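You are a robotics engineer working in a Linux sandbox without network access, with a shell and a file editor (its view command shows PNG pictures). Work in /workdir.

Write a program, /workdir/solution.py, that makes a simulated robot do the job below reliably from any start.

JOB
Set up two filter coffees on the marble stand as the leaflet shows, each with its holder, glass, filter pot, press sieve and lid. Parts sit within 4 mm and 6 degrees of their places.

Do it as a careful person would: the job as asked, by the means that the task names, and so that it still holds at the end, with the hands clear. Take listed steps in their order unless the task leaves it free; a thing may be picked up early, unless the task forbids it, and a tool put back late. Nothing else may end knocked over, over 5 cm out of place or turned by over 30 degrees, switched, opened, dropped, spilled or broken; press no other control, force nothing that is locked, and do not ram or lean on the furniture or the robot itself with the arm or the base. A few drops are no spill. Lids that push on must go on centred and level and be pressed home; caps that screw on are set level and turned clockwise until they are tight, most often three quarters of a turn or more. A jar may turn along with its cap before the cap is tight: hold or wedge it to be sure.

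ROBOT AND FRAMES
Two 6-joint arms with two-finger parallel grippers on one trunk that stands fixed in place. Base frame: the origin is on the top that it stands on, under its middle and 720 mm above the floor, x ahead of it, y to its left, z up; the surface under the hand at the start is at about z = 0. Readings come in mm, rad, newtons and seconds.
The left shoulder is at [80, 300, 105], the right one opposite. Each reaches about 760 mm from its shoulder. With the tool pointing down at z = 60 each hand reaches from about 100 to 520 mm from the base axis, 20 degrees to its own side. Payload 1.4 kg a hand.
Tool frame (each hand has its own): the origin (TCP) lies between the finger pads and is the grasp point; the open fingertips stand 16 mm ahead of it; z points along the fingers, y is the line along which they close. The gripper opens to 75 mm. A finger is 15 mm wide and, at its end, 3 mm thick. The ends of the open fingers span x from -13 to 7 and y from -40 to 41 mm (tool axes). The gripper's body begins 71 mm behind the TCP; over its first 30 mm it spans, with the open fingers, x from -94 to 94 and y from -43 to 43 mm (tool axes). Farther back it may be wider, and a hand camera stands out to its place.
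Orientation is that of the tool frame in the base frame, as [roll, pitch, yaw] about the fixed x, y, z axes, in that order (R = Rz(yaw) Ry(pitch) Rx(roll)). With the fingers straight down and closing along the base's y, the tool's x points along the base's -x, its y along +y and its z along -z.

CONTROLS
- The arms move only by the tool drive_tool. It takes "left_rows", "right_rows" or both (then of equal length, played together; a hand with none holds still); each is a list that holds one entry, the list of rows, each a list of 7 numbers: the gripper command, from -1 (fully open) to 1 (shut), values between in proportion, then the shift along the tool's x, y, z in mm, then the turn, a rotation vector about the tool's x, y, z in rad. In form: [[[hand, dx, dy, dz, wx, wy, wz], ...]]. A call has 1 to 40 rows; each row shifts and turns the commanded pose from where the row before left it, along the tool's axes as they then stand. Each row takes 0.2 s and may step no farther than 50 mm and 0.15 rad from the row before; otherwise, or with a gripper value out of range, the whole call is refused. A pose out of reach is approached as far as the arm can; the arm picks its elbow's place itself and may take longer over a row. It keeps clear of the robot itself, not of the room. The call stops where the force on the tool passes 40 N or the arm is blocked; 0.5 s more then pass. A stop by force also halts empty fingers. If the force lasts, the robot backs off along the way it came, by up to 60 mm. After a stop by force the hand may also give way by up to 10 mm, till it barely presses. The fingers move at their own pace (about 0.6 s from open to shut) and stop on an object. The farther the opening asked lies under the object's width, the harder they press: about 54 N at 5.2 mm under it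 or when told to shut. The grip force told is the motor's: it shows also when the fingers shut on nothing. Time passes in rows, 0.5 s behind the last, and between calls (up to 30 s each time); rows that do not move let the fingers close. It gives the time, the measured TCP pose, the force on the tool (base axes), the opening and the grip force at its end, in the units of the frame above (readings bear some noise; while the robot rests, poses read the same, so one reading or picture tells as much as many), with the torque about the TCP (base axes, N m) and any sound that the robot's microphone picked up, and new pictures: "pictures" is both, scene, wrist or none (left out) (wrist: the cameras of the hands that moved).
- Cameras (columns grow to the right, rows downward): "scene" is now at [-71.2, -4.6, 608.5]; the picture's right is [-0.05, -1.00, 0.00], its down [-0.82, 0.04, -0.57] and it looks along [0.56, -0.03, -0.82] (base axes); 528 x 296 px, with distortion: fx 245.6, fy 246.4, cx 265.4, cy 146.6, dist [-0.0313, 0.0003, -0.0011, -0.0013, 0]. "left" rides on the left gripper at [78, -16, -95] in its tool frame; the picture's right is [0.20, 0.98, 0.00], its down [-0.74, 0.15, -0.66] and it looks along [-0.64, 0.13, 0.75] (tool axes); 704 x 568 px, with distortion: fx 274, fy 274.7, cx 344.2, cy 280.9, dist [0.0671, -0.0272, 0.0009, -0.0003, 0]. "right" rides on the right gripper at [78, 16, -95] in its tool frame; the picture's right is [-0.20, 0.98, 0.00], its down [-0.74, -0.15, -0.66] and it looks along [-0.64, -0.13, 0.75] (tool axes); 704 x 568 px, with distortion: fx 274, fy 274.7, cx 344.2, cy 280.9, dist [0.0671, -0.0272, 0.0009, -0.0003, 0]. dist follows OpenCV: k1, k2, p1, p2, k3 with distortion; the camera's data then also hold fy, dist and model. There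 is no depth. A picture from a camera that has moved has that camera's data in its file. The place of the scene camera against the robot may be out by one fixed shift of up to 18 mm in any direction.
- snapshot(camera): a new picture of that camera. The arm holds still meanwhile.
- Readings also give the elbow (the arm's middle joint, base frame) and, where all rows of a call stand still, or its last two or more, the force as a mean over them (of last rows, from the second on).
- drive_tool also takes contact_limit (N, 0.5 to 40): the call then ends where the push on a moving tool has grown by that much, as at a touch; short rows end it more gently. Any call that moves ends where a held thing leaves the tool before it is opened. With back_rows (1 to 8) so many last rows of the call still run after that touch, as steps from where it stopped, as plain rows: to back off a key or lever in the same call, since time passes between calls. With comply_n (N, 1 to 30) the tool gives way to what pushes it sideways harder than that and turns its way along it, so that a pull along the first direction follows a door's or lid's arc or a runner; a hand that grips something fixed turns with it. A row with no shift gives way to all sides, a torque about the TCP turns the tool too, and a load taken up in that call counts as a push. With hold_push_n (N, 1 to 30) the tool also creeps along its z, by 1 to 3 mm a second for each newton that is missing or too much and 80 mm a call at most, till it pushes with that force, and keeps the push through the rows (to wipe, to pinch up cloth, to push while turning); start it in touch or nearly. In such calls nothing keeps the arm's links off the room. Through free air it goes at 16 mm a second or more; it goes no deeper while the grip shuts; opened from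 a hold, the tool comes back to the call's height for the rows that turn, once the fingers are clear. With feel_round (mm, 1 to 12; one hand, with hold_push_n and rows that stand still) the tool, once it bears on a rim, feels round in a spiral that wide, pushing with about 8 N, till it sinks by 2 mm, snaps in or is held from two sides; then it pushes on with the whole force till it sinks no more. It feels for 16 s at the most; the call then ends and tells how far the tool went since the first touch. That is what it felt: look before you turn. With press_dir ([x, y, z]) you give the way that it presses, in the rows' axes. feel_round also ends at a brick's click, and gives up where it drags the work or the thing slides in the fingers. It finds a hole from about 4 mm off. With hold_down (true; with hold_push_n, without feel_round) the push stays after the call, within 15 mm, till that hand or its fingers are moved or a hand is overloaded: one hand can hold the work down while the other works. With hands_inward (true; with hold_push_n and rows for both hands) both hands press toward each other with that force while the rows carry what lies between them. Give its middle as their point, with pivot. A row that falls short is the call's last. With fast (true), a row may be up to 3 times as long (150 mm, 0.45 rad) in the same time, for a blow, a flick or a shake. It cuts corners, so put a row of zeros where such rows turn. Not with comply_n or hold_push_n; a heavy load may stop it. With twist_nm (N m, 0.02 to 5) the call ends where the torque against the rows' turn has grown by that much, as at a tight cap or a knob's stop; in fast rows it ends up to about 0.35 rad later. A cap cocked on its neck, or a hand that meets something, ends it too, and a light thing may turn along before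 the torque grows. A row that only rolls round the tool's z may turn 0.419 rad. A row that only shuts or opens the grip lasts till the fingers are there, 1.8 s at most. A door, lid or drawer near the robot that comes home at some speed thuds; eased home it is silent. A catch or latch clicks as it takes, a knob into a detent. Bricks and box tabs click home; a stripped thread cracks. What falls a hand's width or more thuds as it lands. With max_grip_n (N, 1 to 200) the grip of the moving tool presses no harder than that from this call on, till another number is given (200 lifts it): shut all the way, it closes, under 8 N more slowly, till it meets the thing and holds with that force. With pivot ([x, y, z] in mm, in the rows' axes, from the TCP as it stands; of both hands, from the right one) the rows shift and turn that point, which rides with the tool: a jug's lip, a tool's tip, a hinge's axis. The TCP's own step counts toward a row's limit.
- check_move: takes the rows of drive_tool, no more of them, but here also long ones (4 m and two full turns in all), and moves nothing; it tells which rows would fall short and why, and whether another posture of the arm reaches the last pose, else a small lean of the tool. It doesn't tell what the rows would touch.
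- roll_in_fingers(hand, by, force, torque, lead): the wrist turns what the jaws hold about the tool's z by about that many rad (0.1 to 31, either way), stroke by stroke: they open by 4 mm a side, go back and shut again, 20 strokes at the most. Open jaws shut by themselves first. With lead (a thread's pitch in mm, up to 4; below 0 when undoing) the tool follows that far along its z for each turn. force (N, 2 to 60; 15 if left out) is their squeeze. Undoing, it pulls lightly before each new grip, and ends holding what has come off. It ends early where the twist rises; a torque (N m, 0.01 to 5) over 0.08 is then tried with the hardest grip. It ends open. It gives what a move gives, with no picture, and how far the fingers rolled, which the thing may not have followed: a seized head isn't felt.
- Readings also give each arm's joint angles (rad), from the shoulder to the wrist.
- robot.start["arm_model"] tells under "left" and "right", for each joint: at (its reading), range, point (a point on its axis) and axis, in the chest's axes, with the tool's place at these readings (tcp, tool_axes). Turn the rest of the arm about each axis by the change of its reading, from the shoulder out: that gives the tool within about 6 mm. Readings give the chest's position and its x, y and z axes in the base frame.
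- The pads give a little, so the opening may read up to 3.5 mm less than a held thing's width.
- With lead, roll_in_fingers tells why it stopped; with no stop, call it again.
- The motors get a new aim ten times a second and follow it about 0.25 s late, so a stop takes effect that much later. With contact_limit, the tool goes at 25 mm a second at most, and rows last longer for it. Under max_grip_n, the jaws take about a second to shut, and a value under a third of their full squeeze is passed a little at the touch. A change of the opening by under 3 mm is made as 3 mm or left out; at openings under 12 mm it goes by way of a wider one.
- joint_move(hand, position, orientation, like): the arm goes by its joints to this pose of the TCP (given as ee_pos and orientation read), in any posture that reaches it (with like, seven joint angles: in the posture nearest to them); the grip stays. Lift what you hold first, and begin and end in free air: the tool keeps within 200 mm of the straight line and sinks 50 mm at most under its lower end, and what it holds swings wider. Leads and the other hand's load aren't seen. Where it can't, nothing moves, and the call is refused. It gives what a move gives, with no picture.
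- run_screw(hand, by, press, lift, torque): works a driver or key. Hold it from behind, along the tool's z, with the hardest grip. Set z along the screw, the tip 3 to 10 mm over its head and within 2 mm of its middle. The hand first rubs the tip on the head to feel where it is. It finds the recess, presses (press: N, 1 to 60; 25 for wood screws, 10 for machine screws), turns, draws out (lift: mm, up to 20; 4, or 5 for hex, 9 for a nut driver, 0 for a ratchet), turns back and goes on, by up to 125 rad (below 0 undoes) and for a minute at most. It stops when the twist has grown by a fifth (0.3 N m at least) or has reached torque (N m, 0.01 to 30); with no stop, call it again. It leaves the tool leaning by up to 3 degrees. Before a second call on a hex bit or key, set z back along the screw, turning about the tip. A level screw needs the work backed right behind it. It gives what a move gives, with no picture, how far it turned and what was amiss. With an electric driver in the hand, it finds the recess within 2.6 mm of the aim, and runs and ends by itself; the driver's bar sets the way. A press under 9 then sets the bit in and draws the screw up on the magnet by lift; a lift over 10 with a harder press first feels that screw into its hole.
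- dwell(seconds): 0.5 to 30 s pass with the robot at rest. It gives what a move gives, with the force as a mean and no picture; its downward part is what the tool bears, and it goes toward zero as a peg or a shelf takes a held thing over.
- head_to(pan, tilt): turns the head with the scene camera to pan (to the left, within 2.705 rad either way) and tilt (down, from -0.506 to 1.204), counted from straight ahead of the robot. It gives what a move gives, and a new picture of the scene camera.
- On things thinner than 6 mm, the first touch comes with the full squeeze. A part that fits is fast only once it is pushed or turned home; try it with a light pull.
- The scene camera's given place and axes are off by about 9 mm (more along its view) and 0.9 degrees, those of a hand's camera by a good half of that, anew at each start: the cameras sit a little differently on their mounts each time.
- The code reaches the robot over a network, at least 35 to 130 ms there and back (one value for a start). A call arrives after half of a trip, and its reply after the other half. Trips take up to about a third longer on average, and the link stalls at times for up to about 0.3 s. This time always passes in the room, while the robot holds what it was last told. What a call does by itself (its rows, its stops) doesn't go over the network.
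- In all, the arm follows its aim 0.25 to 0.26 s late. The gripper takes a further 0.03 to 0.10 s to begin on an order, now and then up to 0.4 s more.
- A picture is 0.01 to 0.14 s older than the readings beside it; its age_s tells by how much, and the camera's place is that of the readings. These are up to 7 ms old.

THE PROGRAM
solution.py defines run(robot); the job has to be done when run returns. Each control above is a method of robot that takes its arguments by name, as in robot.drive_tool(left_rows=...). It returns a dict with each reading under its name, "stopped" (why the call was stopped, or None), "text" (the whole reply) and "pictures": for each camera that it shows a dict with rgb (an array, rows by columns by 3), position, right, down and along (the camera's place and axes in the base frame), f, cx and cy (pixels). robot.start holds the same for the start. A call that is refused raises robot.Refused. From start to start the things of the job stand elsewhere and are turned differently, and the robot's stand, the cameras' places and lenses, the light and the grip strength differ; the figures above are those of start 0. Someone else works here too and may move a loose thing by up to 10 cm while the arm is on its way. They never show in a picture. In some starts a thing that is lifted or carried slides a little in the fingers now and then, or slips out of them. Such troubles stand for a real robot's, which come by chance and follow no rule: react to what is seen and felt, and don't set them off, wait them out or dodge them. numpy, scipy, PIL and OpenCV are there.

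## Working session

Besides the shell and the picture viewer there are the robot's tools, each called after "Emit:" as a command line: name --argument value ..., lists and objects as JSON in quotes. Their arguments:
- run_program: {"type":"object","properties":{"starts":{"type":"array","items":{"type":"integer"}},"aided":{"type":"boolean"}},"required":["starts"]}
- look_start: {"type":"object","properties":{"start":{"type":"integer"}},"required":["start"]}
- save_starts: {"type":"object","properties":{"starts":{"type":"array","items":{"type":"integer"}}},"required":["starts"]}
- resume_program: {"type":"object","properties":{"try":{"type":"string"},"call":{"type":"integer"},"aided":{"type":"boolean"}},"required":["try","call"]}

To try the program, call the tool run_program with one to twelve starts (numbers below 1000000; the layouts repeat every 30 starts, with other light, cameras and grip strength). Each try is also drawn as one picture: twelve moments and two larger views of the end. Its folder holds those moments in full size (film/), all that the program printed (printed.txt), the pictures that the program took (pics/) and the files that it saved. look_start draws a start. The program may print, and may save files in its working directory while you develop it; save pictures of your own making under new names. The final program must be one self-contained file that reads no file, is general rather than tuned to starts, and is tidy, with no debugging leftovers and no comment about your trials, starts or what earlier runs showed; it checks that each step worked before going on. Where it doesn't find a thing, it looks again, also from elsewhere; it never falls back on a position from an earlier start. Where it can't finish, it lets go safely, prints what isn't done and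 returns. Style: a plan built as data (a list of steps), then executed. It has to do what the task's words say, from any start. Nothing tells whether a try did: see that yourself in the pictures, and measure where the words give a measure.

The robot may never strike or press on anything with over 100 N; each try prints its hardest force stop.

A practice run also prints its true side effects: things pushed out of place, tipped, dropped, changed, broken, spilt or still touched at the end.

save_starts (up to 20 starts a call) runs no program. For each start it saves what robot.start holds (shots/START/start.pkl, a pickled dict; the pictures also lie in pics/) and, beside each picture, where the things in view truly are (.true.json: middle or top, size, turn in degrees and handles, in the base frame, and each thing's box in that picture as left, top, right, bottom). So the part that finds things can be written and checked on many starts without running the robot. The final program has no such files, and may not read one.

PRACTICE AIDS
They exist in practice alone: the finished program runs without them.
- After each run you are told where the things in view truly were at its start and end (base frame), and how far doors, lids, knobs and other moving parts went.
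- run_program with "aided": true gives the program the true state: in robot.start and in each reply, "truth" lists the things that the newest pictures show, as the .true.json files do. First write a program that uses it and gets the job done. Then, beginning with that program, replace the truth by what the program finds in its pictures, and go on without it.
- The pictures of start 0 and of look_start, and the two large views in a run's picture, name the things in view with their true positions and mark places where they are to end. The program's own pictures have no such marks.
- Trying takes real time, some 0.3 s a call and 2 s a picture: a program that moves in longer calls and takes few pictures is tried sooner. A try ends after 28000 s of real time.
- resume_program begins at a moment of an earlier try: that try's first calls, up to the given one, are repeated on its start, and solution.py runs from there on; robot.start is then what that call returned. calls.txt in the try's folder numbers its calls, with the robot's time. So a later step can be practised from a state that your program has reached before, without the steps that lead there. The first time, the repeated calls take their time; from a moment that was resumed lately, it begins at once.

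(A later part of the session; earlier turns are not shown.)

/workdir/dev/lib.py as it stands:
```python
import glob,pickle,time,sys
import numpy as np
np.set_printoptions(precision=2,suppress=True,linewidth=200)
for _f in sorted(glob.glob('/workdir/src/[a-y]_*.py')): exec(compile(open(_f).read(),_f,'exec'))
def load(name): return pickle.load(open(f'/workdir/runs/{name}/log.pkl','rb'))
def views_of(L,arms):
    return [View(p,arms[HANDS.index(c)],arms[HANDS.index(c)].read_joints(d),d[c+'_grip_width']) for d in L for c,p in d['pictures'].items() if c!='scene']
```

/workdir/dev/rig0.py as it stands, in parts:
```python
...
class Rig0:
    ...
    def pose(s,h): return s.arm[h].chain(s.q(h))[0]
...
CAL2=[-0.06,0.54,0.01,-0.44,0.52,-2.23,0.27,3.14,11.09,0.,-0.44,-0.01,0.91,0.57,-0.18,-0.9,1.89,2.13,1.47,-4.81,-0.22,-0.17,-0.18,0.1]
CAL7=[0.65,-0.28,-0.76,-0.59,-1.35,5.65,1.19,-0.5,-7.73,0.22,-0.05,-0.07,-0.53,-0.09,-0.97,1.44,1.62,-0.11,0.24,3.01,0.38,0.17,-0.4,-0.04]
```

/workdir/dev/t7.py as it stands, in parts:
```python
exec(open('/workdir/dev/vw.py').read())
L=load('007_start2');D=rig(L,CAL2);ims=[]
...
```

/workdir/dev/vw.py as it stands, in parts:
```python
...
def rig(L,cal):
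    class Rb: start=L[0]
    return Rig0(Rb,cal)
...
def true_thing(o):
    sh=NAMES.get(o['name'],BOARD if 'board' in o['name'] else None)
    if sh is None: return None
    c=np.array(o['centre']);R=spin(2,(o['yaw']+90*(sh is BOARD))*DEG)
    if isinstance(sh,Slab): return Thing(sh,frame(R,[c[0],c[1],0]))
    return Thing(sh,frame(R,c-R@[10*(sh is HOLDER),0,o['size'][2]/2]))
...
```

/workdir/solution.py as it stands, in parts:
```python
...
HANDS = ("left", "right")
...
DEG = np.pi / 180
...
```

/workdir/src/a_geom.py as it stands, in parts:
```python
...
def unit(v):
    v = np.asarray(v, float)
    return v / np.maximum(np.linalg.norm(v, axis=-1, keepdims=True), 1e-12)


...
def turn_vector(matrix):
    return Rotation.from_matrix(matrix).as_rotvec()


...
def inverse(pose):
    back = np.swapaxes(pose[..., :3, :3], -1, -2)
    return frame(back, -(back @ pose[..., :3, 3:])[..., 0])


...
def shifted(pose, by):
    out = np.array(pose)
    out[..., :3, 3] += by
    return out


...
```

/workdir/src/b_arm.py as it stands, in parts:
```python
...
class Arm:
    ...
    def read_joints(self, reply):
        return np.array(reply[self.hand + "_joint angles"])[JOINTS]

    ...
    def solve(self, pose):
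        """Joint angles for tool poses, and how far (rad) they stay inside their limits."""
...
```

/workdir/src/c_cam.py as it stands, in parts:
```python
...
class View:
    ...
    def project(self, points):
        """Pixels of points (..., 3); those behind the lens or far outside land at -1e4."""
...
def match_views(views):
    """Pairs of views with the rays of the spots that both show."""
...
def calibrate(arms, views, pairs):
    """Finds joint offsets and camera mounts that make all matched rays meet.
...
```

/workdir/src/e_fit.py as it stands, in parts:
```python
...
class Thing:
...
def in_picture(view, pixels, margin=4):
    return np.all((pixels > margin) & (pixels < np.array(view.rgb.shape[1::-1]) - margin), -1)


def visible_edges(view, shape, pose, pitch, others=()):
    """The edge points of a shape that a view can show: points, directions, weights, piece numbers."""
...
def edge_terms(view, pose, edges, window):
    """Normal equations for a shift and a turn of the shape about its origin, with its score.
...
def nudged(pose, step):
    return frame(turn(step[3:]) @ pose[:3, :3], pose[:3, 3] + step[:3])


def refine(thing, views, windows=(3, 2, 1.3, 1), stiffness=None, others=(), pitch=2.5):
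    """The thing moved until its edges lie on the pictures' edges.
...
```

View /workdir/v/a.png

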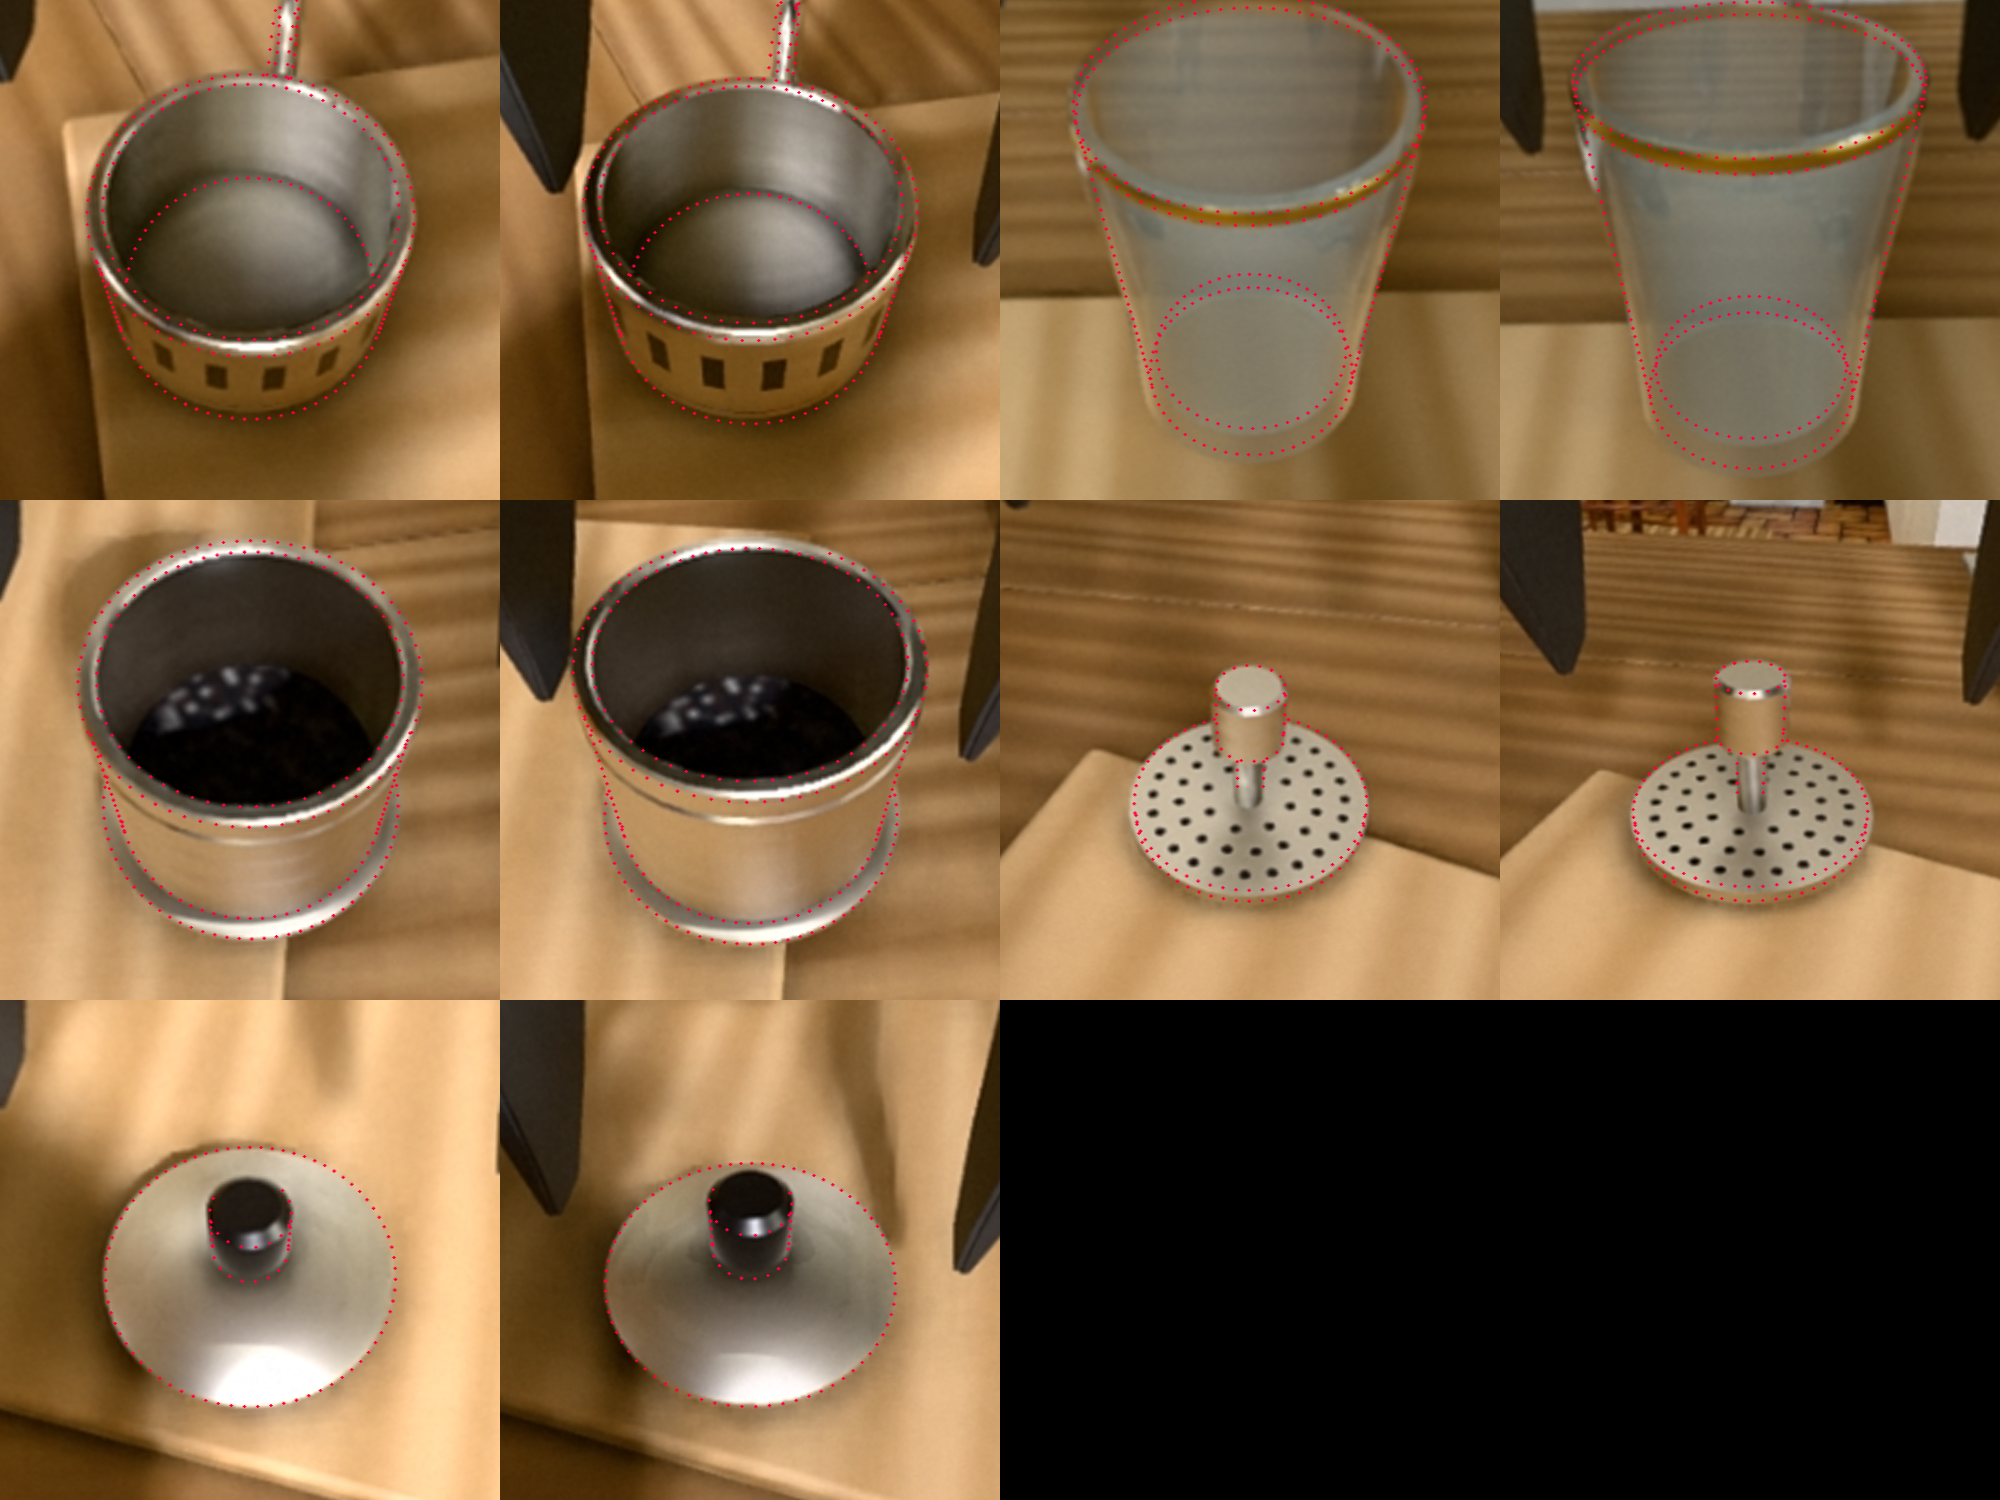

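```bash
cd /workdir && cat > dev/abs.py <<'EOF'
exec(open('/workdir/dev/vw.py').read())
name=sys.argv[1];L=load(name);D=rig(L,CAL2 if name.endswith('2') else CAL7);arms=[D.arm[h] for h in HANDS]
V=views_of(L,arms)[2:]
import os
f=f'runs/{name}/pairs.pkl'
if not os.path.exists(f): pickle.dump(match_views(V),open(f,'wb'))
P=pickle.load(open(f,'rb'))
calibrate(arms,V,P)
truth=[true_thing(o) for o in L[0]['truth'] if true_thing(o) and o['tilt']==0 and 'glass' != o['name'][-5:]]
things=[]
for t in truth:
    W=[v for v in V if np.linalg.norm(v.pose[:3,3]-t.pose[:3,3])<380 and in_picture(v,v.project(t.pose[None,:3,3]))[0]]
    c=[refine(Thing(t.shape,shifted(t.pose,[0,0,dz])),W[:14],(4,2.5,1.5,1),pitch=4) for dz in (4,-2,-8)]
    b=max(c,key=lambda t:t.score);print(t.shape.name,len(W),round(b.score,2),t.pose[:2,3],b.pose[:3,3]-t.pose[:3,3],b.pose[:3,2]/DEG);things.append((b,t,W))
N=len(V);n=6*N+6*len(things)
for it in range(14):
    H=np.zeros((n,n));g=np.zeros(n);tol=0.5/274
    for a,b,ra,rb in P:
        u,v=ra@V[a].pose[:3,:3].T,rb@V[b].pose[:3,:3].T;line=V[b].pose[:3,3]-V[a].pose[:3,3];t,plane=unit(line),np.cross(u,v)
        scale=1/np.sqrt(2.02-(u@t)**2-(v@t)**2);miss=plane@t*scale;sw=(plane-np.outer(plane@t,t))/np.linalg.norm(line)
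        J=scale[:,None]*np.hstack([-sw,np.cross(u,np.cross(v,t)),sw,np.cross(v,np.cross(t,u))]);w=0.5/tol**2/(1+(miss/tol)**2)**2
        i=np.r_[6*a:6*a+6,6*b:6*b+6];H[np.ix_(i,i)]+=J.T@(J*w[:,None]);g[i]-=J.T@(w*miss)
    for k,(th,t,W) in enumerate(things):
        o=np.r_[6*N+6*k:6*N+6*k+6]
        for v in W:
            e=visible_edges(v,th.shape,th.pose,3,[x[0] for x in things if x[0] is not th and isinstance(x[0].shape,Round)] if isinstance(th.shape,Slab) else ())
            if len(e[0])<20: continue
            h,p,ev,tot=edge_terms(v,th.pose,e,1.5 if it<8 else 1);a=V.index(v)
            A=np.eye(6);A[:3,3:]=-np.cross(np.eye(3),th.pose[:3,3]-v.pose[:3,3]);M=np.hstack([-A,np.eye(6)]);i=np.r_[6*a:6*a+6,o]
            H[np.ix_(i,i)]+=M.T@h@M;g[i]+=M.T@p
        tie=np.diag([10,10,30,3e4,3e4,300.])*min(1,0.002*3**it);H[np.ix_(o,o)]+=tie;g[o]-=tie@np.r_[th.pose[:3,3]-t.pose[:3,3],turn_vector(th.pose[:3,:3]@t.pose[:3,:3].T)]
    H+=np.diag(np.tile([1e-3]*3+[10]*3,n//6));x=np.linalg.solve(H,g).reshape(-1,6)
    for v,s in zip(V,x): v.pose=nudged(v.pose,s);v.tool=v.pose@inverse(v.arm.mount)
    for (th,_,_),s in zip(things,x[N:]): th.pose=nudged(th.pose,s)
for th,t,W in things: print(th.shape.name,th.pose[:3,3]-t.pose[:3,3],th.pose[:3,2]/DEG)
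sd=np.sqrt(np.diag(np.linalg.inv(H))).reshape(-1,6)
idx=[i for i,d in enumerate(L) for c in d['pictures'] if c!='scene'][2:]
pickle.dump([dict(h=v.arm.hand,q=v.motors,dq=v.motors-v.arm.read_joints(L[i-1]),pose=v.pose,sd=s,i=i) for v,s,i in zip(V,sd,idx)],open(f'runs/{name}/abs.pkl','wb'))
EOF
export OMP_NUM_THREADS=1; python3 dev/abs.py 005_start7 > /tmp/o1 2>&1 & OMP_NUM_THREADS=1 python3 dev/abs.py 005_start2; wait; cat /tmp/o1
```

```text
stand 26 0.91 [329.   0.] [-0.58  2.   -7.78] [ 0.64 -0.06 57.29]
holder 3 0.77 [208.84 358.12] [-3.63  2.29 -7.1 ] [ 1.91 -0.89 57.26]
pot 18 0.9 [289. 152.] [-1.59  1.99 -6.83] [ 1.19 -0.18 57.28]
sieve 18 0.77 [442. 304.] [-1.46  3.55 -9.59] [-0.62 -0.55 57.29]
lid 2 0.77 [182. 257.] [-1.9   2.37 -5.26] [ 1.67 -0.83 57.27]
pot 23 0.87 [ 342. -153.] [ 0.18  0.98 -7.72] [ 1.39  0.05 57.28]
lid 2 0.88 [ 182. -228.] [ 0.4  -0.25 -4.53] [ 1.56  2.75 57.21]
board 11 0.71 [291. 265.] [-2.56  2.9  -7.94] [ 1.09  0.04 57.29]
board 12 0.67 [ 305. -240.] [ 0.05 -0.01 -7.83] [ 0.94 -0.18 57.29]
stand [ 0.25  0.12 -0.1 ] [-0.19  0.07 57.3 ]
holder [-0.38 -0.05 -0.1 ] [ 0.17 -0.19 57.3 ]
pot [0.02 0.19 0.18] [ 0.17 -0.08 57.3 ]
sieve [0.51 0.75 0.21] [-0.76 -0.13 57.29]
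lid [0.23 0.32 0.13] [ 0.05  0.08 57.3 ]
pot [ 0.05 -0.7   0.19] [ 0.36  0.01 57.29]
lid [ 0.   -0.37  0.18] [ 0.16  0.27 57.29]
board [-0.31  0.88 -0.38] [ 0.27 -0.1  57.3 ]
board [-0.37 -1.15 -0.32] [ 0.13 -0.09 57.3 ]
stand 24 0.92 [331.   8.] [-0.28 -8.51  2.11] [ 0.48 -0.45 57.29]
holder 3 0.83 [217.31 333.18] [ 3.92 -7.89  0.73] [ 0.8  -0.56 57.29]
pot 20 0.88 [420. 180.] [  1.15 -10.88   0.48] [ 1.03  0.13 57.29]
sieve 17 0.7 [362. 271.] [ 3.31 -9.99  1.59] [ 1.02  1.85 57.26]
lid 11 0.84 [236. 199.] [ 1.96 -8.18  2.83] [ 0.36 -0.23 57.29]
holder 9 0.74 [ 283.3  -312.02] [-5.41 -7.18  1.14] [ 0.72  1.52 57.27]
sieve 14 0.75 [ 360. -256.] [-5.34 -8.31  3.23] [ 0.55 -0.3  57.29]
lid 8 0.8 [ 235. -236.] [-4.37 -6.31  4.23] [ 0.6   0.12 57.29]
board 16 0.78 [357. 271.] [  2.46 -10.35  -0.84] [ 0.24  0.2  57.29]
board 14 0.82 [ 355. -257.] [-5.23 -7.98  1.2 ] [ 0.63  0.1  57.29]
stand [0.48 0.35 0.16] [-0.2   0.23 57.29]
holder [-0.21  0.09 -0.14] [ 0.04 -0.16 57.3 ]
pot [-0.14  0.19  0.1 ] [ 0.37 -0.09 57.29]
sieve [0.42 0.65 0.3 ] [-0.05 -0.22 57.3 ]
lid [-0.41  0.35  0.24] [-0.31 -0.25 57.29]
holder [ 0.12 -0.28 -0.5 ] [-0.12  0.21 57.3 ]
sieve [ 0.04 -0.71  0.39] [-0.14 -0.2  57.3 ]
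lid [-0.01 -0.37  0.34] [-0.14 -0.22 57.3 ]
board [ 0.09  0.17 -0.6 ] [ 0.02 -0.03 57.3 ]
board [-0.38 -0.44 -0.29] [ 0.07 -0.02 57.3 ]
```

```bash
cd /workdir && ls -la . src dev runs && wc -l src/*.py dev/*.py && cat src/a_geom.py src/b_arm.py
```

```text
.:
total 60
drwxr-xr-x  9 agent agent  4096 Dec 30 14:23 .
drwxr-xr-x 22 root  root   4096 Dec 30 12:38 ..
drwxr-xr-x  2 agent agent  4096 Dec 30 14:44 dev
-rw-r--r--  1 agent agent   534 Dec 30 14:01 mont.py
drwxr-xr-x  2 agent agent  4096 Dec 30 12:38 pics
drwxr-xr-x  8 agent agent  4096 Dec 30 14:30 runs
drwxr-xr-x 32 agent agent  4096 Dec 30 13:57 shots
-rw-r--r--  1 agent agent 19627 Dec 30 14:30 solution.py
drwxr-xr-x  2 agent agent  4096 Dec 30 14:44 src
drwxr-xr-x  3 agent agent  4096 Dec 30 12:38 start0
drwxr-xr-x  2 agent agent  4096 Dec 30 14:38 v

dev:
total 80
drwxr-xr-x 2 agent agent 4096 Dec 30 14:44 .
drwxr-xr-x 9 agent agent 4096 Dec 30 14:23 ..
-rw-r--r-- 1 agent agent 2762 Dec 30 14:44 abs.py
-rw-r--r-- 1 agent agent 3513 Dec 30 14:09 base.py
-rw-r--r-- 1 agent agent 1310 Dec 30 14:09 e1.py
-rw-r--r-- 1 agent agent 2107 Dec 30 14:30 e2.py
-rw-r--r-- 1 agent agent 2610 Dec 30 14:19 fitk.py
-rw-r--r-- 1 agent agent 1174 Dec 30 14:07 kin.py
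-rw-r--r-- 1 agent agent  461 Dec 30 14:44 lib.py
-rw-r--r-- 1 agent agent 3917 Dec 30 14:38 rig0.py
-rw-r--r-- 1 agent agent 5467 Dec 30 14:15 sfm.py
-rw-r--r-- 1 agent agent 1462 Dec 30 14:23 t1.py
-rw-r--r-- 1 agent agent  578 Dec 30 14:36 t2.py
-rw-r--r-- 1 agent agent  503 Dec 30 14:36 t3.py
-rw-r--r-- 1 agent agent 1201 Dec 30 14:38 t4.py
-rw-r--r-- 1 agent agent 1064 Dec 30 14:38 t5.py
-rw-r--r-- 1 agent agent  841 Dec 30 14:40 t6.py
-rw-r--r-- 1 agent agent  880 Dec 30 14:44 t7.py
-rw-r--r-- 1 agent agent 1782 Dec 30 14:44 vw.py

runs:
total 32
drwxr-xr-x 8 agent agent 4096 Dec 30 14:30 .
drwxr-xr-x 9 agent agent 4096 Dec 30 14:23 ..
drwxr-xr-x 3 agent agent 4096 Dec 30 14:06 003_start5
drwxr-xr-x 4 agent agent 4096 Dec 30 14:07 004_start7
drwxr-xr-x 4 agent agent 4096 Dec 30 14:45 005_start2
drwxr-xr-x 4 agent agent 4096 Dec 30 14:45 005_start7
drwxr-xr-x 4 agent agent 4096 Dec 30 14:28 006_start2
drwxr-xr-x 4 agent agent 4096 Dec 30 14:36 007_start2

src:
total 44
drwxr-xr-x 2 agent agent 4096 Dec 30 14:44 .
drwxr-xr-x 9 agent agent 4096 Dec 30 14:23 ..
-rw-r--r-- 1 agent agent 2959 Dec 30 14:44 a_geom.py
-rw-r--r-- 1 agent agent 4698 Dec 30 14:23 b_arm.py
-rw-r--r-- 1 agent agent 6897 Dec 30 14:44 c_cam.py
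-rw-r--r-- 1 agent agent 7957 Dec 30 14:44 d_shapes.py
-rw-r--r-- 1 agent agent 4640 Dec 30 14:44 e_fit.py
  102 src/a_geom.py
   92 src/b_arm.py
  135 src/c_cam.py
  160 src/d_shapes.py
  107 src/e_fit.py
   38 dev/abs.py
   74 dev/base.py
   27 dev/e1.py
   31 dev/e2.py
   53 dev/fitk.py
   26 dev/kin.py
    7 dev/lib.py
   62 dev/rig0.py
   76 dev/sfm.py
   17 dev/t1.py
    7 dev/t2.py
   12 dev/t3.py
   19 dev/t4.py
   17 dev/t5.py
   12 dev/t6.py
   14 dev/t7.py
   32 dev/vw.py
 1120 total
import itertools
from dataclasses import dataclass, field
from functools import cached_property

import cv2
import numpy as np
from scipy import ndimage
from scipy.spatial import ConvexHull
from scipy.spatial.transform import Rotation

HANDS = ("left", "right")
UP = np.array([0.0, 0.0, 1.0])
DEG = np.pi / 180


# ---------------------------------------------------------------- geometry

def unit(v):
    v = np.asarray(v, float)
    return v / np.maximum(np.linalg.norm(v, axis=-1, keepdims=True), 1e-12)


def dot(a, b):
    return np.sum(a * b, axis=-1)


def wrap(angle):
    return (angle + np.pi) % (2 * np.pi) - np.pi


def turn(vector):
    """Rotation matrix of a rotation vector."""
    return Rotation.from_rotvec(vector).as_matrix()


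def turn_vector(matrix):
    return Rotation.from_matrix(matrix).as_rotvec()


def spin(axis, angle):
    """Rotation matrices about coordinate axis 0, 1 or 2, for any shape of angles."""
    angle = np.asarray(angle, float)
    i, j = (axis + 1) % 3, (axis + 2) % 3
    out = np.zeros(angle.shape + (3, 3))
    out[..., axis, axis] = 1
    out[..., i, i] = out[..., j, j] = np.cos(angle)
    out[..., j, i] = np.sin(angle)
    out[..., i, j] = -np.sin(angle)
    return out


def swing(a, b):
    """The smallest rotation that takes direction a to direction b."""
    normal = np.cross(a, b)
    return turn(unit(normal) * np.arctan2(np.linalg.norm(normal), a @ b))


def frame(rotation=np.eye(3), origin=(0, 0, 0)):
    """Homogeneous transforms from rotations and origins."""
    rotation, origin = np.asarray(rotation, float), np.asarray(origin, float)
    out = np.zeros(np.broadcast_shapes(rotation.shape[:-2], origin.shape[:-1]) + (4, 4))
    out[..., :3, :3] = rotation
    out[..., :3, 3] = origin
    out[..., 3, 3] = 1
    return out


def inverse(pose):
    back = np.swapaxes(pose[..., :3, :3], -1, -2)
    return frame(back, -(back @ pose[..., :3, 3:])[..., 0])


def carry(pose, points):
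    """Points (n, 3) moved by a pose or by a stack of poses."""
    return points @ np.swapaxes(pose[..., :3, :3], -1, -2) + pose[..., None, :3, 3]


def shifted(pose, by):
    out = np.array(pose)
    out[..., :3, 3] += by
    return out


def tool_axes(heading, lean, roll=0.0):
    """Fingers down, leaning towards a heading, then rolled about themselves."""
    return spin(2, heading) @ spin(1, -np.asarray(lean)) @ np.diag([-1.0, 1.0, -1.0]) @ spin(2, roll)


def gap(a, b):
    """Distance and angle between two poses."""
    return (np.linalg.norm(a[:3, 3] - b[:3, 3]),
            np.linalg.norm(turn_vector(a[:3, :3].T @ b[:3, :3])))


def straight(a, b, step, angle=0.1):
    """Poses along the straight way from a to b, a left out."""
    distance, twist = gap(a, b)
    share = np.linspace(0, 1, 2 + int(max(distance / step, twist / angle)))[1:, None]
    return frame(a[:3, :3] @ turn(share * turn_vector(a[:3, :3].T @ b[:3, :3])),
                 a[:3, 3] + share * (b[:3, 3] - a[:3, 3]))


# ---------------------------------------------------------------- the arms

JOINTS = [0, 1, 3, 4, 5, 6]
SQUARE_POSTURE = np.array([0, 0, np.pi / 2, 0, np.pi / 2, 0])
LINK_MASS = np.array([0.0, 1.3, 0.9, 0.45, 0.4, 0.7])
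SAG = np.array([0.0, 0.04, 0.1, 0.15, 0.3, 0.0]) * DEG


class Arm:
    """Kinematics of one arm, with the joint offsets and camera mount that calibration finds."""

    def __init__(self, hand, start):
        model = start["arm_model"][hand]
        self.hand = hand
        self.side = 1 if hand == "left" else -1
        self.limits = np.array(model["range"])[JOINTS]
        self.zero = np.array(model["at"])[JOINTS]
        self.points = np.array(model["point"])[JOINTS] + start["chest position"]
        self.axes = unit(np.array(model["axis"])[JOINTS])
        self.tool = frame(Rotation.from_matrix(np.transpose(model["tool_axes"])).as_matrix(),
                          np.add(model["tcp"], start["chest position"]))
        self.tool, self.points, self.axes = self.chain(SQUARE_POSTURE)
        self.zero = SQUARE_POSTURE
        self.base = self.points[0]
        self.given_mount = inverse(self.read_pose(start)) @ camera_pose(start["pictures"][hand])
        self.mount = self.given_mount
        self.offsets = np.zeros(6)

    def read_pose(self, reply):
        return frame(Rotation.from_euler("xyz", reply[self.hand + "_orientation"]).as_matrix(),
                     reply[self.hand + "_ee_pos"])

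    def read_joints(self, reply):
        return np.array(reply[self.hand + "_joint angles"])[JOINTS]

    def chain(self, q):
        """Tool pose, joint points and joint axes for joint angles of shape (..., 6)."""
        q = np.asarray(q, float)
        pose = np.broadcast_to(np.eye(4), q.shape[:-1] + (4, 4))
        points, axes = [], []
        for i, (point, axis) in enumerate(zip(self.points, self.axes)):
            points.append(pose[..., :3, :3] @ point + pose[..., :3, 3])
            axes.append(pose[..., :3, :3] @ axis)
            angle = (q[..., i] - self.zero[i])[..., None, None]
            cross = np.cross(np.eye(3), axis)
            step = np.eye(3) + np.sin(angle) * cross + (1 - np.cos(angle)) * (cross @ cross)
            pose = pose @ frame(step, point - step @ point)
        return pose @ self.tool, np.stack(points, -2), np.stack(axes, -2)

    def solve(self, pose):
        """Joint angles for tool poses, and how far (rad) they stay inside their limits."""
        shoulder, elbow, wrist, hub = self.points[1:5] - self.base
        hub_in_tool = carry(inverse(self.tool), self.base + [[hub[0], 0, wrist[2]]])[0]
        centre = pose[..., :3, :3] @ hub_in_tool + pose[..., :3, 3] - self.base
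        heading = np.arctan2(centre[..., 1], centre[..., 0])
        local = spin(2, -heading) @ pose[..., :3, :3]
        pitch = np.arctan2(-local[..., 2, 2], local[..., 0, 2])
        pitch = np.where(pitch < -np.pi / 2, pitch + 2 * np.pi, pitch)
        yaw = np.arcsin(np.clip(local[..., 1, 2], -1, 1))
        rest = spin(2, -yaw) @ spin(1, -pitch) @ local
        roll = np.arctan2(rest[..., 2, 1], rest[..., 1, 1])
        out = np.hypot(centre[..., 0], centre[..., 1]) - (hub - wrist)[0] * np.cos(pitch) - shoulder[0]
        high = centre[..., 2] + (hub - wrist)[0] * np.sin(pitch) - shoulder[2]
        upper, lower = np.linalg.norm(elbow - shoulder), np.linalg.norm(wrist - elbow)
        span = np.hypot(out, high)
        bend = (span ** 2 - upper ** 2 - lower ** 2) / (2 * upper * lower)
        inner = np.arccos(np.clip(bend, -1, 1))
        lift = np.arctan2(out, high) - np.arctan2(lower * np.sin(inner), upper + lower * np.cos(inner))
        fold = inner - np.arctan2((wrist - elbow)[0], (wrist - elbow)[2])
        q = self.zero + np.stack([heading, lift, fold, pitch - lift - fold, yaw, roll], -1) * self.signs()
        spare = np.minimum(q - self.limits[:, 0], self.limits[:, 1] - q).min(-1)
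        return q, np.minimum(spare, np.where(bend < 1, inner - 0.25, -bend))

    def signs(self):
        return np.sign(self.axes[np.arange(6), [2, 1, 1, 1, 2, 0]])

    def sag(self, q):
        """How far the links hang below what the motors read."""
        tool, points, axes = self.chain(q)
        ends = np.concatenate([points[..., 1:, :], tool[..., None, :3, 3]], -2)
        weight = LINK_MASS * 9.81e-3
        moment = np.cumsum((weight[:, None] * (points + ends) / 2)[..., ::-1, :], -2)[..., ::-1, :]
        lever = moment - np.cumsum(weight[::-1])[::-1, None] * points
        return SAG * dot(axes, np.cross(lever, -UP))

    def true_joints(self, motors):
        return motors + self.offsets + self.sag(motors)

    def motor_joints(self, q):
        return q - self.offsets - self.sag(q)
```

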